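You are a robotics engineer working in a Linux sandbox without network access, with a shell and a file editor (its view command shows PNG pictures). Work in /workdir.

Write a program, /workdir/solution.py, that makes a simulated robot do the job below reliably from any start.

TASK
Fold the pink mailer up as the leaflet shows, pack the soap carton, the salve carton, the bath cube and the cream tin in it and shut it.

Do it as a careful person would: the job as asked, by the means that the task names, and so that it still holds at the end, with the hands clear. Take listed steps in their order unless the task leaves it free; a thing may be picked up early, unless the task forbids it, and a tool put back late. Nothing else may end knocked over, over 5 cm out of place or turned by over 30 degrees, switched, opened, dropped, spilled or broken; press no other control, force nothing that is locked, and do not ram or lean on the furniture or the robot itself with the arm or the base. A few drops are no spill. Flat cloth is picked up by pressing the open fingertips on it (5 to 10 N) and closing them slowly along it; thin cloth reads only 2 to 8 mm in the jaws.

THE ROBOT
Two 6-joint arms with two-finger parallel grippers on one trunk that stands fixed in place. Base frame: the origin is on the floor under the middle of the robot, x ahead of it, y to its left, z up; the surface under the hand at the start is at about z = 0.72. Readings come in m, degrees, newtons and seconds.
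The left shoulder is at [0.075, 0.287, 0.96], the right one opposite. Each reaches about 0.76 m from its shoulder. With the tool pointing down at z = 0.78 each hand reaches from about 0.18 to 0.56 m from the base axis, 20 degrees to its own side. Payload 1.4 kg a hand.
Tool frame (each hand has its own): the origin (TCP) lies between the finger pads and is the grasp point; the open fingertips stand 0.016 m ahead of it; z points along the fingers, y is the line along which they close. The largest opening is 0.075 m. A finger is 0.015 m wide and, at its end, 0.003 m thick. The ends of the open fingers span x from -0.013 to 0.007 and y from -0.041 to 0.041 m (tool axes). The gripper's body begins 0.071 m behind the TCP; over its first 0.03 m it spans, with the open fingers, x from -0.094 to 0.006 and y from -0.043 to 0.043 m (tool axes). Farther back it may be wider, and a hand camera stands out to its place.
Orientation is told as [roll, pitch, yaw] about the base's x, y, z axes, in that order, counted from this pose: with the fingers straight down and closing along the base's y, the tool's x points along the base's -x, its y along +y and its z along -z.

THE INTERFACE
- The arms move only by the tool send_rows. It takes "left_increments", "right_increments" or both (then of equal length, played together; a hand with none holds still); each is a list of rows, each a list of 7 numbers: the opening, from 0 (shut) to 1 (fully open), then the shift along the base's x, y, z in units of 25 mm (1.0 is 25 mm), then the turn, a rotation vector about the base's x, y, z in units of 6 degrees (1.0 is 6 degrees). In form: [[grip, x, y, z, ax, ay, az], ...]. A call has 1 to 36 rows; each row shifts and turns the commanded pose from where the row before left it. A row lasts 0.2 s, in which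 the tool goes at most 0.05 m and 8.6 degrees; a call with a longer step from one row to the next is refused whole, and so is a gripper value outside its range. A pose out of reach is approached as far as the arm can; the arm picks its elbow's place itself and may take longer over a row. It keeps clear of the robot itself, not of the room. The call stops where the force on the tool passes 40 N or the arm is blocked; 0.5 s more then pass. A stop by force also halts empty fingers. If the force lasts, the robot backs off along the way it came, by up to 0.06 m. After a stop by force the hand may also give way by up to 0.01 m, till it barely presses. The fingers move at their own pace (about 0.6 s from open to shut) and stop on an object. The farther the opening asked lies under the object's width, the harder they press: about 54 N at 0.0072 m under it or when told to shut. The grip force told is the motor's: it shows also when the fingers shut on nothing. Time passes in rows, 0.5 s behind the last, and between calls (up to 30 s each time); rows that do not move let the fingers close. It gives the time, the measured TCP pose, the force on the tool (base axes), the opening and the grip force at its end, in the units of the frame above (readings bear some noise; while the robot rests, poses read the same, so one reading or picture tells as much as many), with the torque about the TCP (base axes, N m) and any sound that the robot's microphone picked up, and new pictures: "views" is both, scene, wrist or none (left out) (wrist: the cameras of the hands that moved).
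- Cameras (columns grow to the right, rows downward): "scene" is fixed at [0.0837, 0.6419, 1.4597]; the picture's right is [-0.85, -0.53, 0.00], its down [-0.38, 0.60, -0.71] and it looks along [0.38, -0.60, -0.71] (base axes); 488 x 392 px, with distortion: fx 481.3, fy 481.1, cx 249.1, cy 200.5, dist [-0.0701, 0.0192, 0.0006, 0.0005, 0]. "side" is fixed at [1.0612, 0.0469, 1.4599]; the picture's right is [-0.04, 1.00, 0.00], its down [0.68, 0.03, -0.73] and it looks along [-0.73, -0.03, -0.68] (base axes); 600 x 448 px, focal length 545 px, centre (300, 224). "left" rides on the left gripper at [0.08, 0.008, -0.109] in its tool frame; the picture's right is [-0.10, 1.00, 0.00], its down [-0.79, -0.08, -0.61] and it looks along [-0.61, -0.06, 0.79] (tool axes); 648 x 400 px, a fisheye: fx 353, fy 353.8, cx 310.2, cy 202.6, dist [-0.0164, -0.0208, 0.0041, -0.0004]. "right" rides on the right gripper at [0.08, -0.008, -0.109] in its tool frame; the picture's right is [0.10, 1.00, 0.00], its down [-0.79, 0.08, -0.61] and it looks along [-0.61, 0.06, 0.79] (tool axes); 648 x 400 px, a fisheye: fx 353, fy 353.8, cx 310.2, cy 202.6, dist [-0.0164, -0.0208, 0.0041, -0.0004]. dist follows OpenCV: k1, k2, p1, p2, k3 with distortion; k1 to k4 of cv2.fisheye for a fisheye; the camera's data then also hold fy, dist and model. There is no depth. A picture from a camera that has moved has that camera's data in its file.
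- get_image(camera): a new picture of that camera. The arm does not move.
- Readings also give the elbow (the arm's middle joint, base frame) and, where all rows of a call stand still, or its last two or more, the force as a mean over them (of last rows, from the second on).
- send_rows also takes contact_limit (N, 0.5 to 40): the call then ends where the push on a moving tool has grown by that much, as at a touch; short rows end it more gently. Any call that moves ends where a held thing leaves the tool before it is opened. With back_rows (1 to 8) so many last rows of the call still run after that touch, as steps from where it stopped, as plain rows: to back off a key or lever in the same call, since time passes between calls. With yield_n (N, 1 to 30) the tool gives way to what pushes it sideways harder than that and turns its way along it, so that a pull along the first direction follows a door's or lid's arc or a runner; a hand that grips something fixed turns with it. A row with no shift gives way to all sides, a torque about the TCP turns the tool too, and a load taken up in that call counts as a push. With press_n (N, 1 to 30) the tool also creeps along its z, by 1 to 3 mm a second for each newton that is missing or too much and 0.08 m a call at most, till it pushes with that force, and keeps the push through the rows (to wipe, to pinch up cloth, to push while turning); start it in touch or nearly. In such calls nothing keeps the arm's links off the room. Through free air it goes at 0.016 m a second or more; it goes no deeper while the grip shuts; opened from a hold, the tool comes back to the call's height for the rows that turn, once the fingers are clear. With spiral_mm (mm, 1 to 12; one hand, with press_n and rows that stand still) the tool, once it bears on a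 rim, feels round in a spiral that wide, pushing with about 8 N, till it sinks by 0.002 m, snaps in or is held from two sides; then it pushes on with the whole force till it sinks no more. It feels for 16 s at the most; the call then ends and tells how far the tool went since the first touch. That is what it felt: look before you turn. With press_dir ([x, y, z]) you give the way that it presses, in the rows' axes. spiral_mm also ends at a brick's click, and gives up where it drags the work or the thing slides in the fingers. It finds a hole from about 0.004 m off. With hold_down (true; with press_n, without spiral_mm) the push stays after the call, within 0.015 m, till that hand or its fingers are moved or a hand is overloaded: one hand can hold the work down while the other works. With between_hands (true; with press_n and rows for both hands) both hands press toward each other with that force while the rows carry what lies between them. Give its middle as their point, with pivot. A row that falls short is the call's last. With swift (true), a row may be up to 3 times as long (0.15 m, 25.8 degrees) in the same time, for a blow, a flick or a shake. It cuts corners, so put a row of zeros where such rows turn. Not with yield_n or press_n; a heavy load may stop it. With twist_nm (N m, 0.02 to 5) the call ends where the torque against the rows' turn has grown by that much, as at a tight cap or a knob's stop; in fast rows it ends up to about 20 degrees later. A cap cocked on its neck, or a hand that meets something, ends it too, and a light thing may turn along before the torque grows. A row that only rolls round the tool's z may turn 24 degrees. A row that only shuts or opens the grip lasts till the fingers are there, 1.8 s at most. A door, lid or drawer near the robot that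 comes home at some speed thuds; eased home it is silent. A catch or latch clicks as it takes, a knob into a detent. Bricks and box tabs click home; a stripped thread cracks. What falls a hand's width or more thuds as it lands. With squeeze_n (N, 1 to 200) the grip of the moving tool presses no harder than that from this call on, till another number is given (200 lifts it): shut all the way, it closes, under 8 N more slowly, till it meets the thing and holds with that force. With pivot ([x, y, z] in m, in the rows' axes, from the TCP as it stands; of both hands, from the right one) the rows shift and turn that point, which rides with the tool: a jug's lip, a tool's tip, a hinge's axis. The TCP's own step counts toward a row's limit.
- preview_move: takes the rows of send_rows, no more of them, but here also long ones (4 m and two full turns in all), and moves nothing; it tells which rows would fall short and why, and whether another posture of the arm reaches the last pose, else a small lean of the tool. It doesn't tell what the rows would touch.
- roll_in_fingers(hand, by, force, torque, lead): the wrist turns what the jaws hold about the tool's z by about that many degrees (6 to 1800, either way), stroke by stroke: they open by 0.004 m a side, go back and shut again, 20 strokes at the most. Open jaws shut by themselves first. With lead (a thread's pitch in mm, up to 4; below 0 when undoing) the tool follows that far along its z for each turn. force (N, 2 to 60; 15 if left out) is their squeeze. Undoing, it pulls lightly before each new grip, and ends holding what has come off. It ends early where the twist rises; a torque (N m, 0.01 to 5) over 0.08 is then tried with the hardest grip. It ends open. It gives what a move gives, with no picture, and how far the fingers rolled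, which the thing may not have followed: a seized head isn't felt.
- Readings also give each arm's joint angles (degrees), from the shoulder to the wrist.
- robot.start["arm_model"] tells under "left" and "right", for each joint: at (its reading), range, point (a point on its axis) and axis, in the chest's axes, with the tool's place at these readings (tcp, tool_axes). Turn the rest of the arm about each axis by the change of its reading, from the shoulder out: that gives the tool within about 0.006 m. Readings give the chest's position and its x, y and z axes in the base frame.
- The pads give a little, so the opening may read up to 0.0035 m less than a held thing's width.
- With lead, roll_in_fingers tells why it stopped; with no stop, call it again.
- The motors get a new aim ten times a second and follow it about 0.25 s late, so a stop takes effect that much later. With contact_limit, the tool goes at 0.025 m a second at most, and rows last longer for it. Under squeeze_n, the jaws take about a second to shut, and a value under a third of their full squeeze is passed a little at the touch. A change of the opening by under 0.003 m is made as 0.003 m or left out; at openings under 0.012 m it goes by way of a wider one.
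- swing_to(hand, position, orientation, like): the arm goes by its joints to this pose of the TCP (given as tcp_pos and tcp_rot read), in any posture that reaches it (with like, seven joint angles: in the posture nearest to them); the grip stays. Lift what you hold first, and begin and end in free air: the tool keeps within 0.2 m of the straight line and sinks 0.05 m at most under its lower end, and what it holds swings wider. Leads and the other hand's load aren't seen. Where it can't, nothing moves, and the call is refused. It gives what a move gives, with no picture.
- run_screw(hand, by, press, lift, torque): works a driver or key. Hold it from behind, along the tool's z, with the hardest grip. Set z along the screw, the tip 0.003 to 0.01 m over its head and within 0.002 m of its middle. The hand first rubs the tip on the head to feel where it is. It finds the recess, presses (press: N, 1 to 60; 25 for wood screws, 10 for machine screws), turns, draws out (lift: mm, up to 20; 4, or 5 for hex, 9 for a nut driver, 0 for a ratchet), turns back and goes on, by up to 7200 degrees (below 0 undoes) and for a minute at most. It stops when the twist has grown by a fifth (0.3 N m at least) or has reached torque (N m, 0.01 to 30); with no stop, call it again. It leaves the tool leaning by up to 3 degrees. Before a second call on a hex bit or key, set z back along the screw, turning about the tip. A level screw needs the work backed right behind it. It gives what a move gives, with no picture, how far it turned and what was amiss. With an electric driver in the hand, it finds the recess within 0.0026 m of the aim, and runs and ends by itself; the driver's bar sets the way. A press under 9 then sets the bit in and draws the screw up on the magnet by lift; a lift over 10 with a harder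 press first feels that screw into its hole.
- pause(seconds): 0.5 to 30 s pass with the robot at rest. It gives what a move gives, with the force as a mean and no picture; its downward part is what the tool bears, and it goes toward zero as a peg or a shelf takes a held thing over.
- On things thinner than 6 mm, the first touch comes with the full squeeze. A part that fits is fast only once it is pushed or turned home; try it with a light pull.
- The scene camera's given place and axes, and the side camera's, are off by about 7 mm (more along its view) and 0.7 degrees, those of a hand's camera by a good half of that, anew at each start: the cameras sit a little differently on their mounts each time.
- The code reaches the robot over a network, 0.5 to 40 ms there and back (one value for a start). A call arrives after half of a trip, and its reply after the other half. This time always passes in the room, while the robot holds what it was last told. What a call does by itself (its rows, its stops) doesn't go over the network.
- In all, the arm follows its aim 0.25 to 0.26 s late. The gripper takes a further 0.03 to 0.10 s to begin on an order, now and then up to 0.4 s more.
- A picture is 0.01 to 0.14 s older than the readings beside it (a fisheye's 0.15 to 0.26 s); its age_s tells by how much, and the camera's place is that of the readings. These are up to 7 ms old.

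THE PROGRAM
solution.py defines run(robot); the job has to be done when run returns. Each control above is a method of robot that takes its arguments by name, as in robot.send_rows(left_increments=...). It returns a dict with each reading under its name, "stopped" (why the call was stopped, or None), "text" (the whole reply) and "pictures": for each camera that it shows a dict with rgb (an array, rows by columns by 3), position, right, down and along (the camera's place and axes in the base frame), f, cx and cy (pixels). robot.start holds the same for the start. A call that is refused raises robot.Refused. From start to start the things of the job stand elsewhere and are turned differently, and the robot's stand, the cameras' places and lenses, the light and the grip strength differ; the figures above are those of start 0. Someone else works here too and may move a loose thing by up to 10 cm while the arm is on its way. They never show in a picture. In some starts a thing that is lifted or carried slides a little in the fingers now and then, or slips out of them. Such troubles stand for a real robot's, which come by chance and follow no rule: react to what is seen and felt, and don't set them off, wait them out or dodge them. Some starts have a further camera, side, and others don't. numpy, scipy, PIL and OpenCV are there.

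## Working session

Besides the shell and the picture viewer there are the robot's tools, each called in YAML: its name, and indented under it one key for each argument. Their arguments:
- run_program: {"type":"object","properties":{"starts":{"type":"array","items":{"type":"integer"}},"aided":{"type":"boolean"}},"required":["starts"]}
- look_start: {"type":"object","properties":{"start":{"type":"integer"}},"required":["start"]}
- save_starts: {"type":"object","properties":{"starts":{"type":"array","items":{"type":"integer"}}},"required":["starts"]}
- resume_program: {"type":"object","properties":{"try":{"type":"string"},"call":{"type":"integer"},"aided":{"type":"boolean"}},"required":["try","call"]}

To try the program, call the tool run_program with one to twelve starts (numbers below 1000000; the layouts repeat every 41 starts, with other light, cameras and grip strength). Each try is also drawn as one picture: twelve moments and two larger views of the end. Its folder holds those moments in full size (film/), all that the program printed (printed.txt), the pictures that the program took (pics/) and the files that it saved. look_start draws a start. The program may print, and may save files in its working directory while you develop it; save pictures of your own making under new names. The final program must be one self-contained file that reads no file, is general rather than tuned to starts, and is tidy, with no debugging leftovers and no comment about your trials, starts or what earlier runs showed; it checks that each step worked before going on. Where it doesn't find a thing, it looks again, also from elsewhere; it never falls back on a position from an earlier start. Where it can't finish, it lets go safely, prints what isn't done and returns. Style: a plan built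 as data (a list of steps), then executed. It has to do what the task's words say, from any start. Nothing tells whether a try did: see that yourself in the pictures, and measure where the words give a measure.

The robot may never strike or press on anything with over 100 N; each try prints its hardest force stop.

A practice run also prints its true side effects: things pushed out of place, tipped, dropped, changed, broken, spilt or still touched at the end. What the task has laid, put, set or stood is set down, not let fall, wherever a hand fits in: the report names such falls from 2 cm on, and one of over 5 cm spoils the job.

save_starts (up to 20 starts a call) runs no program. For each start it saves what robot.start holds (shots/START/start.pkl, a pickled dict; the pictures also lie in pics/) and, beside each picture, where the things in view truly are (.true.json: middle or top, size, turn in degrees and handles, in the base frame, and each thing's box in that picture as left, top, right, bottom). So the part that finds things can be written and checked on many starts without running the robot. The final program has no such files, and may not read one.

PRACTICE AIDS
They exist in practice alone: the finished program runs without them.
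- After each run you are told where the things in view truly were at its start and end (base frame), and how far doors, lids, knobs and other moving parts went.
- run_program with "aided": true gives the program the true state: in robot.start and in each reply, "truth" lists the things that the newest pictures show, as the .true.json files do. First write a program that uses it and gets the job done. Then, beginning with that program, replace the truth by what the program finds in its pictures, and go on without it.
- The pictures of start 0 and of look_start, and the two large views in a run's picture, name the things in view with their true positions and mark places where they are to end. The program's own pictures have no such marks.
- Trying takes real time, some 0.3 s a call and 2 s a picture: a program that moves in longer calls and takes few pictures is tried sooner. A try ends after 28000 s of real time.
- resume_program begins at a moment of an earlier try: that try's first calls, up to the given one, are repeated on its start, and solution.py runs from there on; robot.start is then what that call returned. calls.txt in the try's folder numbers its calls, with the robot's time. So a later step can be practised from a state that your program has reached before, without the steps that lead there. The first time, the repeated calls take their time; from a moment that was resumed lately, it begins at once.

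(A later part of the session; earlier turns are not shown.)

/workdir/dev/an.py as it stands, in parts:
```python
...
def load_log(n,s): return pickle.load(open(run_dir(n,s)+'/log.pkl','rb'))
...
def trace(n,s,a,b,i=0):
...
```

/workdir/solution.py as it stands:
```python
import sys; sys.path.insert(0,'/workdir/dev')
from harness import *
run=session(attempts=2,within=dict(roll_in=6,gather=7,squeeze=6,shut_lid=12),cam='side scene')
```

```bash
cd /workdir; for s in 12 13 24; do echo "=== $s"; sed -n '/^\[6\]/,$p' runs/118_start$s/out.txt | cut -c1-190 | head -12; done; for s in 3 2 13 18 24 5 9 12; do echo "=== 116 $s"; sed -n '/^\[6\]/,$p' runs/116_start$s/out.txt | cut -c1-190 | head -14; done
```

```text
=== 12
[6] call 340 t 627 real 962: fold the right side wall (right)
  344 look r at [419. -18. -94.] moved [ 1.8 -2.   0.1] ERR [ 0.2 -0.9 -0. ]
  352 look r at [418. -19. -94.] moved [-0.7 -1.5 -0.1] ERR [-1.4 -1.4 -0.1] Router 42(42)
  368 look l at [420. -16. -94.] moved [1.7 2.3 0.1] ERR [ 0.3  0.9 -0. ] | Rtop 51~55
    372 roll_in:245 6/13 r [83.2 27.5 52.7] w 35.8 N 4 BOX [-0.  2.  1.] front 73 Rinner 35 Rtop 61 Router 94 RBear 114 LFear 78 RFear 109 back 68 LBear 78 Linner 14
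   !! 375 fold_side:307/roll_in:245 stopped: stopped in row 3 (right hand): the held thing left the tool; the commanded pose is now the
    375 roll_in:245 12/13 r [78.6 33.4 58.5] w 33.5 BOX [-6.  5.  1.] front 69 Rinner 31 RBear 106
    378 roll_in:245 2/2 l [75.1 -5.7 55.8] w 74.1 LFear 72 RFear 106 LBear 75
    381 roll_in:245 5/5 r [75.  33.7 51.1] w 30.7 Rinner 66 Rtop 49 RBear 111 RFear 110 back 73
    384 gather:198 7/12 l [ 74.1 -18.   54.2] w 36.5 BOX [-6.  7.  0.]
    387 gather:198 12/12 l [ 72.1 -22.5  55.2] w 22.5 Router 96 LFear 76
    390 squeeze:252 6/8 r [67.8 45.5 48.3] w 34.7 N 5 BOX [-7. 14.  3.] Rinner 70 LFear 80
=== 13
[6] call 324 t 621 real 991: fold the right side wall (right)
  328 look r at [423. -26. -91.] moved [ 0.1 -0.9  0.1] ERR [-1.2 -0.5  0. ]
  336 look r at [424. -27. -91.] moved [ 0.6 -1.4  0.1] ERR [-0.7 -1.5  0.1] Router 42(42) | RFear 89~90
  352 look l at [425. -25. -91.] moved [0.8 1.7 0.1] ERR [0.2 0.2 0.2] | RFear 83~90 Rtop 52~55
    356 roll_in:245 6/12 r [81.7 29.9 53.1] w 35.4 N 4 BOX [-1.  2. -0.] RFear 116 Rinner 33 Rtop 61 Router 96 front 76 RBear 128 back 73 LFear 79 LBear 76 Linner 14
   !! 359 fold_side:307/roll_in:245 stopped: stopped in row 3 (right hand): the held thing left the tool; the commanded pose is now the
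    359 roll_in:245 12/12 r [79.4 39.3 61.1] w 33.8 BOX [-9.  6.  2.] RFear 94 Rinner 27 Rtop 66 Router 88 front 73 RBear 94
    362 roll_in:245 2/2 l [ 75.1 -12.2  53.8] w 73.3 BOX [-11.   6.   2.] RFear 90 Router 86 RBear 88
    365 roll_in:245 4/4 r [73.  37.  52.3] w 30.7 RFear 100 Rinner 60 Rtop 56 Router 92 RBear 98 LFear 75
fold the right side wall: the inner wall does not go down
  381 look lr at [430. -15. -90.] moved [ 5.5 10.2  1.7] ERR [-0.9 -0.4 -0.1] Router 63(48) | Rinner 30~12 front 66~69 back 78~77 LFear 70~88 LBear 72~86
  385 look lr at [430. -15. -90.] moved [0.3 0.  0.1] ERR [-0.6 -0.4 -0.1] Router 53(48) Rinner 28(30)
=== 24
[6] call 309 t 605 real 955: fold the right side wall (right)
  309 set_aside salve carton
  313 find salv 1v [ 232. -170.  159.]f0 ERR[-2.5 -1.3 -0.8] z10
  324 look r at [419. -27. -90.] moved [-0.4 -0.1  0.1] ERR [-0.1 -1.6  0.2]
  332 look r at [420. -27. -90.] moved [ 0.9 -0.6  0.2] ERR [ 1.  -2.1  0.3] Router 42(42) | RFear 89~87
  348 look l at [422. -26. -90.] moved [1.2 1.1 0.1] ERR [ 1.2 -1.  -0.5] | RFear 82~87 Rtop 56~55
    352 roll_in:245 6/13 r [83.9 29.3 55.7] w 34.6 N 3 BOX [-2. -1.  1.] LBear 78 back 68 Linner 14 RFear 110 Router 95 Rinner 32 Rtop 62 LFear 81 front 75 RBear 118
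   !! 355 fold_side:307/roll_in:245 stopped: stopped in row 5 (right hand): the held thing left the tool; the commanded pose is now the
    355 roll_in:245 12/13 r [78.7 42.5 64.6] w 33.6 BOX [-10.   5.   3.] RFear 91 Router 87 Rinner 29 Rtop 65 RBear 94
    358 roll_in:245 2/2 l [74.5 -1.4 57.1] w 73.9 LFear 79
    361 roll_in:245 3/3 r [72.8 37.8 53.6] w 30.7 RFear 102 Router 93 Rinner 62 Rtop 52 RBear 104
fold the right side wall: the inner wall does not go down
=== 116 3
[6] call 302 t 585 real 1076: fold the right side wall (right)
  306 look r at [419.  -4. -91.] moved [ 1.2 -0.5  0.1] ERR [ 1.3 -0.5  0.5]
  314 look r at [419.  -6. -91.] moved [ 0.7 -1.4  0. ] ERR [ 0.4 -0.6  0.5] Router 41(41) | RFear 88~87
  330 look l at [419.  -5. -91.] moved [ 0.8  1.  -0.1] ERR [1.2 0.4 0.3] | RFear 83~87 Rtop 51~55
   !! 335 fold_side:297/roll_in:245 stopped: stopped in row 12 (right hand): the held thing left the tool; the commanded pose is now th
   !! 341 fold_side:298/press_tabs:265 heard: click, click
  351 look lr at [419.  -4. -91.] moved [-0.4  1.2  0. ] ERR [1.4 3.  0.4] Router 88(90) | RFear 89~87 Rinner 85~90 Rtop 94~90 RBear 89~89 front 87~89 back 87~88
[7] call 351 t 701 real 1286: fold the left side wall (left)
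  355 look r at [419.  -6. -91.] moved [ 0.1 -2.5 -0.1] ERR [1.5 0.5 0.3]
  361 look l at [418.  -2. -91.] moved [-0.4  3.2  0.1] ERR [ 1.  -0.1  0.5]
  367 look l at [418.  -2. -90.] moved [-0.5  2.   0.4] ERR [0.8 0.3 0.9] Louter 42(90) | LFear 90~90
   !! 384 fold_side:298/press_tabs:264 heard: click, click
  395 look lr at [418.   1. -90.] moved [-0.   2.4  0.1] ERR [ 1.7  0.7 -0. ] Louter 87(90) | LBear 90~91 Ltop 93~90 Linner 86~90
[8] call 395 t 804 real 1571: pack the soap carton (left)
=== 116 2
[6] call 287 t 555 real 1010: fold the right side wall (right)
  291 look r at [428. -20. -91.] moved [ 0.3 -0.5  0.1] ERR [-0.8 -1.  -0.3]
  299 look r at [429. -20. -90.] moved [ 0.7 -0.6  0.5] ERR [-0.2 -1.3  0.1] Router 44(40) | RFear 88~86
  315 look l at [429. -19. -91.] moved [ 0.7  1.  -0.3] ERR [ 0.5 -0.3 -0.2] | Rtop 58~55 RFear 82~86
   !! 320 fold_side:297/roll_in:245 stopped: stopped in row 12 (right hand): the held thing left the tool; the commanded pose is now th
   !! 332 fold_side:298/press_tabs:265 heard: click, click
  343 look lr at [426. -26. -91.] moved [-3.  -5.8 -0.8] ERR [0.2 1.3 0.1] Router 88(90) | RBear 90~90 Rtop 95~90 Rinner 86~90 RFear 90~86 back 88~88 LFear 74~86 front 91~93 LBear 75~91
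[7] call 343 t 683 real 1243: fold the left side wall (left)
  347 look r at [426. -27. -91.] moved [-0.3 -1.6 -0.1] ERR [-0.2 -0.2  0.1]
  353 look l at [426. -25. -91.] moved [0.1 1.2 0.3] ERR [ 0.1  0.8 -0.6]
  359 look l at [425. -26. -91.] moved [-0.9  0.1  0.1] ERR [-0.8  0.3 -0.6] Louter 44(83) | LFear 89~86 Ltop 7~1
   !! 376 fold_side:298/press_tabs:264 heard: click, click
  387 look lr at [426. -26. -90.] moved [ 1.  -0.2  0.7] ERR [ 0.2 -1.9  0.1] Louter 91(90) | LBear 90~91 Ltop 94~90 Linner 86~90
[8] call 387 t 782 real 1518: pack the soap carton (left)
=== 116 13
[6] call 330 t 624 real 1114: fold the right side wall (right)
  334 look r at [423. -24. -92.] moved [-0.1 -1.1  0.1] ERR [-0.3 -1.1  0.9]
  342 look r at [424. -25. -91.] moved [ 0.5 -1.3  0.1] ERR [-0.8 -1.9  1. ] Router 41(41) | RFear 89~88
  358 look l at [424. -23. -92.] moved [ 0.2  1.6 -0.2] ERR [0.5 0.7 0.8] | RFear 81~88 Rtop 54~55
fold the right side wall: the side wall does not close
  377 look lr at [434. -27. -86.] moved [10.  -3.1  5.6] ERR [ 0.4 -0.1  0.4] Router 37(38) | Rtop 45~60 front 82~84 back 77~78
  377 drag [424. -20. -92.]
  382 look r at [434. -29. -86.] moved [ 0.3 -1.4  0.3] ERR [ 0.8 -1.4  0.7]
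  388 look lr at [430. -25. -88.] moved [ 5.1 -3.7  3.6] ERR [-0.2 -0.4  0.7]
  393 look lr at [426. -21. -91.] moved [ 1.2 -1.   1.1] ERR [ 0.5 -0.3  1. ]
  402 look lr at [425. -21. -91.] moved [-0.9  0.8 -0.3] ERR [-0.5  0.5  0.7]
  407 look l at [425. -21. -91.] moved [ 0.3 -0.6  0. ] ERR [-0.2 -0.1  0.7]
fold the right side wall: the side wall does not close
  426 look lr at [438.  -9. -90.] moved [12.8 11.8  0.4] ERR [ 0.4 -0.9  0.1] Router 18(19) | Rinner 23~45 Rtop 74~60
=== 116 18
[6] call 291 t 555 real 1046: fold the right side wall (right)
  295 look r at [415. -22. -92.] moved [ 1.7 -1.4  0. ] ERR [-0.4 -0.6 -0.1]
  303 look r at [415. -23. -92.] moved [ 0.5 -1.4 -0. ] ERR [-1.8 -1.3 -0.2] Router 41(41) | RFear 88~95 back 68~69
  319 look l at [417. -21. -92.] moved [1.7 1.5 0.1] ERR [-0.1  1.2 -0.1] | RFear 83~95 Rtop 50~55
   !! 328 fold_side:298/press_tabs:265 heard: click, click
  339 look lr at [414. -22. -93.] moved [-1.5 -0.2 -0.9] ERR [-0.5  1.3 -1. ] Router 87(90) | front 90~92 RFear 90~95 Rtop 94~90 Rinner 85~90 RBear 90~91 back 91~90
[7] call 339 t 672 real 1258: fold the left side wall (left)
  343 look r at [414. -24. -92.] moved [-0.5 -2.   0.3] ERR [-1.  -0.7 -0.8]
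  349 look l at [413. -23. -92.] moved [-0.8  0.2  0.3] ERR [-1.6  0.5 -0.6]
  355 look l at [414. -24. -92.] moved [ 0.1 -0.7  0.4] ERR [-1.1 -0.4 -0.3] Louter 41(89) | LFear 89~88
   !! 372 fold_side:298/press_tabs:264 heard: click, click
  383 look lr at [414. -26. -92.] moved [-0.  -2.5  0.1] ERR [-1.1  0.1 -0.2] Louter 89(90) | Ltop 94~90 Linner 85~90 LBear 90~87
[8] call 383 t 771 real 1526: pack the soap carton (left)
  383 pick_up left soap carton
=== 116 24
[6] call 293 t 580 real 1050: fold the right side wall (right)
  297 look r at [417. -26. -91.] moved [-0.   0.1  0.1] ERR [-0.3 -1.7 -0. ]
  305 look r at [418. -26. -91.] moved [ 0.8 -0.4  0.1] ERR [ 0.5 -2.2  0.1] Router 42(41)
  321 look l at [419. -26. -91.] moved [1.2 0.4 0.2] ERR [ 0.7 -0.7  0.3] | Rtop 53~55
fold the right side wall: the side wall does not close
  340 look lr at [427. -38. -85.] moved [  8.4 -11.5   6.2] ERR [ 0.5  0.5 -0.6] Router 37(39) | back 76~88 Rtop 44~60 front 82~83
  340 drag [418. -27. -91.]
  345 look r at [433. -23. -82.] moved [ 5.9 15.1  3.1] ERR [ 0.4 -2.3 -0.6] | RFear 109~88 Rtop 57~60
fold the right side wall: the mailer has moved
  357 look lr at [433. -21. -82.] moved [ 0.2  1.8 -0.1] ERR [ 0.6 -0.5 -0.7] Router 35(37) | RFear 84~88
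STOPPED could not fold the right side wall
end [6] call 357 t 725 real 1290 cpu 64 pics 154
=== 116 5
[6] call 293 t 578 real 1061: fold the right side wall (right)
  297 look r at [424. -34. -95.] moved [ 1.3  0.5 -0.1] ERR [-0.4 -0.5 -0.8]
  305 look r at [424. -35. -95.] moved [ 0.3 -0.9 -0.1] ERR [-1.8 -1.6 -0.8] Router 42(42) | RFear 89~95
  321 look l at [424. -34. -95.] moved [ 0.5  1.8 -0.1] ERR [-1.3  1.2 -0.9] | RFear 84~95 Rtop 59~55 Rinner 6~12
   !! 329 fold_side:298/press_tabs:264 heard: click, click
  340 look lr at [423. -37. -95.] moved [-0.8 -2.6  0.1] ERR [-1.3 -0.3 -0.7] Router 88(90) | front 90~92 RFear 90~95 back 91~91 RBear 90~89 Rtop 94~90 Rinner 85~90
[7] call 340 t 693 real 1262: fold the left side wall (left)
  344 look r at [423. -38. -95.] moved [-0.7 -0.5 -0.1] ERR [-2.  -0.8 -0.8]
  350 look l at [423. -37. -95.] moved [ 0.   0.5 -0.1] ERR [-1.7 -0.1 -0.8]
  356 look l at [424. -36. -95.] moved [0.7 1.1 0.2] ERR [-1.   0.8 -0.6] Louter 42(89) | LFear 89~89
   !! 373 fold_side:298/press_tabs:264 heard: click, click
  384 look lr at [423. -37. -94.] moved [-0.8 -1.2  0.3] ERR [-0.7 -1.4 -0.3] Louter 88(90) | Ltop 95~90 Linner 85~90 LBear 90~91
[8] call 384 t 795 real 1537: pack the soap carton (left)
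  384 pick_up left soap carton
=== 116 9
[6] call 278 t 552 real 1015: fold the right side wall (right)
  282 look r at [416. -20. -94.] moved [ 1.6 -0.5  0. ] ERR [-1.8 -0.7 -0.5]
  290 look r at [415. -21. -94.] moved [ 0.1 -1.3  0.1] ERR [-2.5 -1.8 -0.5] Router 41(40) | RFear 88~87 Rinner 16~16
  306 look l at [417. -18. -94.] moved [1.4 3.9 0.1] ERR [-1.   2.1 -0.4] | RFear 82~87 Rtop 55~55
fold the right side wall: the side wall does not close
  325 look lr at [427. -15. -88.] moved [11.3  4.1  5.9] ERR [-1.5  1.2 -0.5] Router 49(50) | front 82~84
  325 drag [416. -20. -94.]
  330 look r at [427. -16. -88.] moved [-0.4 -1.  -0.1] ERR [-1.9  0.3 -0.6]
  336 look lr at [421. -19. -91.] moved [3.8 0.2 2.2] ERR [-1.7  0.3 -0.5]
  341 look lr at [418. -20. -92.] moved [1.9 0.4 1.4] ERR [-2.2  0.  -0.6]
  346 look lr at [416. -20. -93.] moved [0.  0.3 0.6] ERR [-2.3 -0.  -0.6]
  355 look lr at [415. -20. -93.] moved [-1.1 -0.3  0.1] ERR [-3.4 -0.3 -0.5]
  360 look l at [416. -19. -93.] moved [ 0.9  1.  -0.1] ERR [-2.4  0.8 -0.6]
fold the right side wall: the side wall does not close
=== 116 12
```

```bash
cd /workdir; sed -n 1,100p dev/things.py; ls runs/118_start5/pics | sed -n '150,200p' | tr '\n' ' '
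```

```text
from geo import *

# ---------------------------------------------------------------- the things
# The mailer's frame: the origin is on the table under the middle of the bottom,
# x points to its right side, y to its back, z up.

CARD = 2.7


def mirrored(half):
    return half + [(-x, y) for x, y in reversed(half) if x]


def arc(x, y, radius, begin, end, count=5):
    return [(x + radius * math.cos(a), y + radius * math.sin(a)) for a in np.radians(np.linspace(begin, end, count))]


def die_cut():
    """Panels as name: (parent, point of the crease, its axis, outline in the flat blank)."""
    panels = {
        'bottom': (None, (0, 0), Z, mirrored([(98.3, -54), (98.3, 54)])),
        'front': ('bottom', (0, -54), -X, mirrored(arc(0, -112, 11, 90, 0) + [(95, -112), (95, -54)])),
        'back': ('bottom', (0, 54), X, mirrored([(95, 54), (95, 111.7)])),
        'lid': ('back', (0, 111.7), X, mirrored([(87, 111.7), (87, 216.2)])),
        'tuck': ('lid', (0, 216.2), X, mirrored([(82, 216.2)] + arc(64, 249.3, 18, 0, 90))),
    }
    ear = [(95, 57), (145, 57), (145, 96), (120, 110), (95, 110)]
    wing = [(87, 115), (103, 119), (118, 131), (130, 147.5), (136, 161), (136, 192), (87, 211)]
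    inner = [(163, 51), (219.7, 50), (219.7, 39), (222.3, 37), (222.3, 20), (219.7, 18)]
    inner += [(x, -y) for x, y in reversed(inner)]
    for side, s in (('right ', 1), ('left ', -1)):
        def own(points, sy=1):
            return [(s * x, sy * y) for x, y in points]
        panels.update({
            side + 'front ear': ('front', (s * 95, 0), -s * Y, own(ear, -1)),
            side + 'back ear': ('back', (s * 95, 0), -s * Y, own(ear)),
            side + 'outer': ('bottom', (s * 98.3, 0), -s * Y,
                             own([(98.3, -55.3), (156.3, -55.3), (156.3, 55.3), (98.3, 55.3)])),
            side + 'top': (side + 'outer', (s * 156.3, 0), -s * Y, own([(156.3, -51), (163, -51), (163, 51), (156.3, 51)])),
            side + 'inner': (side + 'top', (s * 163, 0), -s * Y, own(inner)),
            side + 'wing': ('lid', (s * 87, 0), -s * Y, own(wing)),
        })
    return panels


def round_about(outline, step):
    """Evenly spaced points along an outline, and its direction at each."""
    corners, points, along = np.array(outline, float), [], []
    for a, b in zip(corners, np.roll(corners, -1, 0)):
        count = max(1, round(np.linalg.norm(b - a) / step))
        points += [a + (b - a) * index / count for index in range(count)]
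        along += [(b - a) / count] * count
    return np.array(points), np.array(along)


def lifted(points, height):
    return np.c_[points, np.full(len(points), height)]


class Form:
    """Hinged slabs of one thickness, with points on their rims, round their faces and all over them."""

    def __init__(self, parts, thickness):
        self.parts, self.thickness = parts, thickness
        rims, self.faces, clouds = [], [], []
        for index, (_, _, _, outline) in enumerate(parts.values()):
            ring, along = round_about(outline, 5.0)
            for height in (0, thickness):
                rims.append(np.c_[lifted(ring + along / 2, height), lifted(unit(along), 0),
                                  lifted(np.full(len(ring), thickness - 2 * height), index)])
            layers = np.linspace(0, thickness, 3 + int(thickness / 2))
            self.faces += [(index, lifted(round_about(outline, 12.0)[0], height)) for height in layers]
            rims += [np.array([[*corner, height, *Z, 0, index]]) for corner in outline for height in layers[2:-2:2]]
            contour = np.array(outline, np.float32)
            inner = [(x, y) for x in np.arange(ring[:, 0].min() + 3, ring[:, 0].max(), 7.0)
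                     for y in np.arange(ring[:, 1].min() + 3, ring[:, 1].max(), 7.0)
                     if cv2.pointPolygonTest(contour, (x, y), False) > 0]
            clouds.append(lifted(lifted(np.r_[inner, ring], thickness - CARD / 2), index))
        rims, clouds = np.concatenate(rims), np.concatenate(clouds)
        self.rim, self.along, self.across, self.rim_part = rims[:, :3], rims[:, 3:6], rims[:, 6], rims[:, 7].astype(int)
        self.cloud, self.cloud_part = clouds[:, :3], clouds[:, 3].astype(int)
        self.loops = np.concatenate([loop for _, loop in self.faces])
        self.loop_part = np.concatenate([[index] * len(loop) for index, loop in self.faces])
        self.loop_ends = np.cumsum([len(loop) for _, loop in self.faces])[:-1]
        self.creases = list(parts)[1:]
        self.carries = np.array([[crease in self.line(name) for crease in self.creases] for name in parts], bool)

    def line(self, name):
        """A part and all that it hangs on."""
        return [name] + self.line(self.parts[name][0]) if name else []

    def poses(self, angles):
        """The motion of each part out of the flat form."""
        poses = {}
        for name, (parent, point, axis, _) in self.parts.items():
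            poses[name] = poses[parent] @ about((*point, CARD / 2), axis * angles.get(name, 0)) if parent else np.eye(4)
        return poses


BLANK = Form(die_cut(), CARD)
181_scene.png 182_side.json 182_side.png 184_left.json 184_left.png 185_right.json 185_right.png 186_scene.json 186_scene.png 187_side.json 187_side.png 194_left.json 194_left.png 195_right.json 195_right.png 196_scene.json 196_scene.png 197_side.json 197_side.png 199_right.json 199_right.png 200_scene.json 200_scene.png 201_side.json 201_side.png 210_right.json 210_right.png 211_scene.json 211_scene.png 212_side.json 212_side.png 228_left.json 228_left.png 229_right.json 229_right.png 230_scene.json 230_scene.png 231_side.json 231_side.png 235_right.json 235_right.png 236_scene.json 236_scene.png 237_side.json 237_side.png 240_left.json 240_left.png 241_right.json 241_right.png 242_scene.json 242_scene.png 
```

```bash
cd /workdir; for s in 3 5 9 12 13 24; do echo "=== 117 $s"; sed -n '/^\[6\]/,$p' runs/117_start$s/out.txt | grep -v look | cut -c1-170 | head -9; done; cat runs/117_start3/solution.py; diff /tmp/dev_bak_116/folds.py dev/folds.py | head -80
```

```text
=== 117 3
[6] call 303 t 594 real 1048: fold the right side wall (right)
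    334 lean_in:240 4/11 r [135.5  24.2  61.4] w 23.0 BOX [-0. -2. -1.] RFear 82 Rinner 14 Rtop 59 Router 53 RBear 80 front 75 back 68 LFear 82 LBear 79 Linner 13
    337 lean_in:240 8/11 r [116.   28.8  64.8] w 29.1 Rinner 16 Rtop 64 Router 65
    340 lean_in:240 11/11 r [99.  25.2 61.4] w 31.9 RFear 87 Router 80 RBear 85
    343 gather:198 7/12 l [74.7  0.1 51.7] w 36.4 RBear 88
    346 gather:198 12/12 l [74.5  0.3 47.2] w 21.6 Rwing -3
    349 roll_in:245 3/12 r [95.  27.5 59.1] w 35.3 Rinner 19 Rtop 70
    352 roll_in:245 6/12 r [91.3 27.8 48.7] w 35.3 Rinner 26 Rtop 86 Router 83 Rwing -1
    355 roll_in:245 9/12 r [88.1 26.6 43.9] w 34.2 RFear 89 Rinner 50 Rtop 76 Router 85
=== 117 5
[6] call 293 t 582 real 1035: fold the right side wall (right)
    324 lean_in:240 4/11 r [133.3  28.   59.3] w 23.1 Linner 14 front 77 LBear 81 LFear 81 RFear 84 back 68 Router 57 RBear 82 Rtop 69 Rinner 8
    327 lean_in:240 8/11 r [110.6  27.1  62.7] w 29.0 Router 67 Rtop 81 Rinner 11
    330 lean_in:240 11/11 r [97.  27.4 62.3] w 32.0 RFear 87 Router 81 RBear 89 Rtop 75
    333 gather:198 7/12 l [72.6 -2.6 49.9] w 36.3 LBear 79
    336 gather:198 12/12 l [73.3 -2.9 45.2] w 21.8 RFear 89
    339 roll_in:245 3/13 r [90.9 28.5 57.2] w 33.3 N 5 BOX [-1.  2.  1.] Router 85 Rtop 82 Rinner 14
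    342 roll_in:245 6/13 r [84.7 38.4 56.6] w 36.6 BOX [-2.  7.  4.] LBear 82
    345 roll_in:245 9/13 r [83.5 40.8 59.3] w 34.3 N 5
=== 117 9
[6] call 278 t 546 real 989: fold the right side wall (right)
    309 lean_in:240 4/11 r [132.8  28.6  59.5] w 23.2 LFear 81 Linner 14 RFear 82 front 76 LBear 79 Router 58 Rtop 59 Rinner 14 back 68 RBear 80
    312 lean_in:240 8/11 r [111.1  29.6  64. ] w 27.0 Router 69 Rtop 68 Rinner 17
    315 lean_in:240 11/11 r [96.4 28.2 62.4] w 33.1 RFear 87 Router 81 Rtop 66 RBear 86
    318 gather:198 7/12 l [73.6 -4.  51.1] w 36.5 BOX [1. 2. 0.] LFear 78 RFear 89
    321 gather:198 12/12 l [72.8 -9.4 51.1] w 22.0 front 93
    324 roll_in:245 3/12 r [90.6 28.2 56. ] w 33.1 Router 87 Rtop 74 Rinner 22 RBear 90
    327 roll_in:245 6/12 r [85.5 34.7 55.1] w 36.5 BOX [-1.  6.  1.] RBear 92
    330 roll_in:245 9/12 r [82.6 39.9 58.3] w 34.2 N 3 BOX [-2.  9.  3.] LFear 81
=== 117 12
[6] call 303 t 582 real 1060: fold the right side wall (right)
    334 lean_in:240 4/11 r [133.6  24.1  61.1] w 23.0 front 75 Rinner 15 Rtop 64 Router 53 RBear 79 LFear 80 RFear 84 back 68 LBear 80 Linner 13
    337 lean_in:240 8/11 r [111.9  29.2  66.1] w 29.0 Router 69
    340 lean_in:240 11/11 r [97.5 24.3 60.4] w 32.1 Rinner 17 Rtop 70 Router 81 RBear 86 RFear 86
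    343 gather:198 7/12 l [71.3 -4.3 50.3] w 37.0 LFear 78 RFear 89
    346 gather:198 12/12 l [71.7 -6.5 47.5] w 21.8
    349 roll_in:245 3/12 r [91.2 24.3 55.4] w 35.1 Rtop 78 Router 84 RBear 88
    352 roll_in:245 6/12 r [86.8 32.6 55.1] w 35.1 BOX [-2.  5.  3.] LFear 80
    355 roll_in:245 9/12 r [84.  37.3 58.6] w 33.5 N 5 BOX [-3.  7.  4.] front 93 Rinner 20
=== 117 13
[6] call 330 t 629 real 1137: fold the right side wall (right)
    361 lean_in:240 4/11 r [136.1  26.8  60.1] w 23.0 RFear 83 Rinner 14 Rtop 56 Router 57 front 78 RBear 80 back 68 LFear 82 LBear 79 Linner 14
    364 lean_in:240 8/11 r [113.   26.2  62.4] w 27.4 Rinner 18 Rtop 72 Router 69
    367 lean_in:240 11/11 r [98.1 26.  60.1] w 33.6 RFear 86 Router 80 RBear 85
    370 gather:198 7/12 l [70.  -6.7 50.6] w 36.6 RFear 89 LFear 80 LBear 76
    373 gather:198 12/12 l [ 69.4 -11.6  50.8] w 22.1 BOX [-0.  2. -1.] front 93
    376 roll_in:245 3/12 r [92.3 26.9 56.4] w 33.8 Rinner 21 Rtop 75 Router 86 RBear 89
    379 roll_in:245 6/12 r [86.9 34.4 55.6] w 37.1 BOX [-2.  6.  1.]
    382 roll_in:245 9/12 r [84.3 39.8 59.7] w 34.6 N 2 BOX [-2.  8.  2.] LFear 82
=== 117 24
[6] call 309 t 607 real 1094: fold the right side wall (right)
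  309 set_aside salve carton
  313 find salv 1v [ 232. -168.  160.]f0 ERR[-1.8 -2.2 -0.5] z10
    351 lean_in:240 4/11 r [134.5  24.7  61.9] w 23.0 LBear 79 back 69 Linner 14 RFear 84 Router 55 Rinner 12 Rtop 64 LFear 82 front 74 RBear 79
    354 lean_in:240 8/11 r [111.6  27.1  66. ] w 29.0 Router 68 Rinner 15 Rtop 72
    357 lean_in:240 11/11 r [98.1 25.9 64. ] w 32.2 RFear 87 Router 80 RBear 85
    360 gather:198 7/12 l [73.1 -4.1 52.1] w 36.7 RFear 89 LFear 80 RBear 87
    363 gather:198 12/12 l [72.2 -8.7 52.4] w 22.1 front 93
    366 roll_in:245 3/12 r [93.4 27.8 59.5] w 34.3 BOX [-2.  4.  1.] Rinner 18 Rtop 79
import sys; sys.path.insert(0,'/workdir/dev')
from harness import *
run=session(attempts=2,within=dict(lean_in=4,gather=7,roll_in=3,shut_lid=12),cam='side scene')
244c244
<     """Leads the inner wall over the ears and down into the tray, and squeezes it to the outer one."""
---
>     """Leads the inner wall over the ears and down between the front and the back wall."""
246c246,251
<     side.expect({'outer': 50, 'top': 60, 'inner': 45})
---
>     side.job.require(side.actual[2, 3] < 52, 'the inner wall does not go down')
>     side.expect({'top': 60, 'inner': 35})
> 
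> 
> def squeeze(side):
>     """Slides down on both faces of the double wall and squeezes it shut."""
280a286,287
>     if side.angle('top') > 30:
>         job.survey({side.crease('outer'): 90, side.crease('inner'): 110})
290a298,299
>     elif side.angle('outer') < 44:
>         push_up_side(side)
294c303,307
<     lean_in(side)
---
>     if side.angle('outer') > 75:
>         side.approach(moved(astride(88, 80), y=-25), 36)
>     else:
>         lean_in(side)
>         roll_in(side)
297c310
<     roll_in(side)
---
>     squeeze(side)
```

```bash
cd /workdir/dev; cat > /tmp/t.py <<'E'
from an import *
for s,a,b in ((5,372,400),(9,405,433)):
    print('start',s)
    for e in load_log(118,s):
        if a<=e['n']<=b and e['call'] not in('get_image','send_rows'): print(e['n'],e['call'],e['args'],e['stopped'])
    trace(118,s,a,b,7)
print('ok');trace(116,5,341,357,7)
E
python3 - < /tmp/t.py
```

```text
start 5
377 swing_to {'hand': 'left', 'position': [0.4660350735322561, 0.2085340326756617, 0.9108155646200135], 'orientation': [3.9756176742318474, -33.52195856988598, -103.98490496116041], 'like': [5.2, 32.5, 0.0, 80.9, 68.2, 56.0, -97.6]} None
379 swing_to {'hand': 'right', 'position': [0.45960433437418213, -0.24006278427417987, 0.8981513719736478], 'orientation': [-0.8402167706020399, -35.216379472049276, 102.80965749208583], 'like': [0.9, 34.1, 0.0, 80.6, 72.7, 57.3, -104.2]} None
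372 press_tabs:276 r [113.7  17.5   7.1] off [11.7 -8.5 -4.3] w 16.5
373 press_tabs:277 r [105.4  23.1  11.5] off [ 6.9 -2.9 -4.5] w 25.7
374 press_tabs:278 r [100.2  -3.   74.6] off [ 1.8 -4.  -5.4] w 25.7
375 lift_off:26 l [78.3 -2.1 86.6] off [-0.3  0.9  0.2] w 21.5
376 carry_out:327 l [239.2  22.4 169.6] off [ 0.3 -1.1 -0.4] w 0.0
378 carry_out:327 r [194.7  45.9 163. ] off [ 1.  -3.8 -7. ] w 0.0
384 clasp:136 r [ 95.1 -33.4  79.4] off [ 0.1 -1.4 -0.6] w 30.0
388 clasp:137 r [ 95.9 -12.2  37.2] off [ 0.9 -0.2 -1.8] w 9.2
389 clasp:138 r [ 95.9 -14.2  35.8] off [ 0.9 -2.2 -3.2] w 8.9
390 stand_up_side:155 l [224.6  -1.4  27.6] off [ 1.2 -0.4 -0.1] w 36.0
394 stand_up_side:158 l [200.6  -1.7  18. ] off [ 0.2 -0.6 -0.8] w 36.0
395 stand_up_side:159 l [ 62.3  -3.2 115.4] off [-0.1 -1.   0.1] w 36.0
396 stand_up_side:161 l [184.8  -1.2 113.5] off [ 1.   0.6 -0.4] w 36.0
400 carry_out:334 l [186.    0.8 113. ] off [ 1.5  0.7 -0.4] w 36.0
start 9
410 swing_to {'hand': 'left', 'position': [0.46199485348046504, 0.22757394549905088, 0.9123423067553462], 'orientation': [-1.6690726846219957, -36.558077136253154, -94.35740115578999], 'like': [1.5, 34.5, 0.0, 77.6, 72.8, 53.4, -94.6]} None
412 swing_to {'hand': 'right', 'position': [0.45611490453406417, -0.228881142894302, 0.8990402703946851], 'orientation': [1.1446985848523161, -34.488255348473764, 100.13116813239294], 'like': [2.2, 32.7, 0.0, 81.5, 71.5, 57.2, -100.3]} None
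405 press_tabs:276 r [111.4  18.1   6.7] off [18.1 -7.9 -4.7] w 17.5
406 press_tabs:277 r [101.6  23.   13.4] off [11.8 -3.  -2.6] w 26.6
407 press_tabs:278 r [97.4 -2.5 75.3] off [ 7.5 -3.5 -4.7] w 26.2
408 lift_off:26 l [79.9 -3.5 85.2] off [ 1.2 -0.5 -1.2] w 21.7
409 carry_out:327 l [239.   25.6 171. ] off [0.3 0.6 1. ] w 0.0
411 carry_out:327 r [197.2  45.7 167.1] off [ 3.2 -2.8 -2.9] w 0.0
417 clasp:136 r [ 94.9 -32.8  79.7] off [-0.1 -0.8 -0.3] w 30.0
421 clasp:137 r [ 96.6 -14.2  35.7] off [ 1.6 -2.2 -3.3] w 9.1
422 clasp:138 r [ 96.7 -16.   34.4] off [ 1.7 -4.  -4.6] w 9.1
423 stand_up_side:155 l [224.7  -0.9  27.3] off [ 1.2  0.1 -0.5] w 36.1
427 stand_up_side:158 l [200.1  -2.   18.4] off [-0.3 -1.  -0.4] w 36.1
428 stand_up_side:159 l [ 61.4  -2.5 115.9] off [-1.  -0.2  0.5] w 36.1
429 stand_up_side:161 l [185.2  -0.9 113.4] off [ 1.5  0.9 -0.5] w 36.1
433 carry_out:334 l [185.8   1.6 114.7] off [1.2 1.2 1.3] w 36.1
ok
341 clasp:136 r [ 93.  -32.9  79. ] off [-2.  -0.9 -1. ] w 30.0
345 clasp:137 r [ 96.3 -14.   34.9] off [ 1.3 -2.  -4.1] w 11.9
346 clasp:138 r [ 95.7 -16.6  33.1] off [ 0.7 -4.6 -5.9] w 8.9
347 stand_up_side:155 l [222.7  -0.1  25.3] off [-0.7  0.9 -2.4] w 36.0
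351 stand_up_side:158 l [198.2  -1.4  17.7] off [-2.2 -0.3 -1. ] w 36.0
352 stand_up_side:159 l [ 63.8  -1.2 113.8] off [ 1.4  1.1 -1.5] w 36.0
353 stand_up_side:161 l [182.8  -1.  111.3] off [-0.9  0.7 -2.6] w 36.0
357 crease_top:175 l [187.7 -33.4  97.4] off [-2.3  0.6 -1.1] w 50.2
```

```bash
cd /workdir; grep -v '^ ' runs/11[678]_start*/out.txt | grep -v '\[[0-9]*\] call\|bearings' | sed 's/runs.//; s/.out.txt//' | grep -v 'side wall\|STOPPED' | cut -c1-150; grep -B6 -A8 'cannot reach' runs/118_start24/out.txt | cut -c1-150
```

```text
116_start12:raise the front wall: the bath cube is not in the fingers
116_start12:raise the front wall: the bath cube is not in the fingers
116_start18:pack the soap carton: the soap carton does not show at its place
116_start18:pack the soap carton: the soap carton is not where it was seen
116_start2:pack the soap carton: the soap carton does not show at its place
116_start2:pack the soap carton: the left hand cannot reach [435.  28.  52.]
116_start3:pack the soap carton: the soap carton does not show at its place
116_start3:pack the soap carton: the left hand cannot reach [417.  44.  52.]
116_start5:pack the soap carton: the soap carton has slipped out
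116_start5:pack the soap carton: the soap carton does not show at its place
117_start24:raise the back wall: the left hand cannot reach [258. 405.  20.]
118_start12:raise the front wall: the left hand cannot reach [524. 268.  20.]
118_start24:raise the back wall: the left hand cannot reach [257. 405.  20.]
118_start9:raise the front wall: the front ear is not in the fingers
  71 set_aside soap carton
  75 find soap 1v [-347.   28. -168.]f0 ERR[ 1.7 -0.2 -0.3] z10
  92 find soap 4v [-350.   28. -170.]f0 ERR[ 1.6  1.9 -1.3] z10
  92 find salv 4v [197. -99. 146.]f0 ERR[-1.8 -1.5  0.8] z10
  92 find bath 4v [-366.  123.  144.]f0 ERR[ 2.   0.7 -1.5] z11
  92 find crea 4v [279.  -1.  77.]f0 ERR[-0.7 -3.3 11.1] z9
raise the back wall: the left hand cannot reach [257. 405.  20.]
  104 look lr at [307.  -1. -77.] moved [-0.   0.3  0. ] ERR [ 0.1 -0.2  0.1] back -0(-0) LBear -0(0) Lwing 0(-0)
  108 look l at [307.  -2. -77.] moved [ 0.5 -0.7 -0. ] ERR [ 0.6 -0.9  0. ]
  118 look l at [307.  -0. -77.] moved [0.1 1.1 0.1] ERR [ 0.5 -0.4 -0.9] | LBear 16~15
  135 look lr at [303.  -3. -77.] moved [-4.3 -1.7 -0.3] ERR [ 0.1 -1.7 -0.2] back 79(88) LBear -0(-0) Lwing -1(0)
[1] call 135 t 274 real 406: raise the front wall (right)
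  135 set_aside salve carton
  139 find salv 1v [197. -95. 145.]f0 ERR[-2.7 -1.9  0.1] z10
  146 drag [342. -31. -55.]
```

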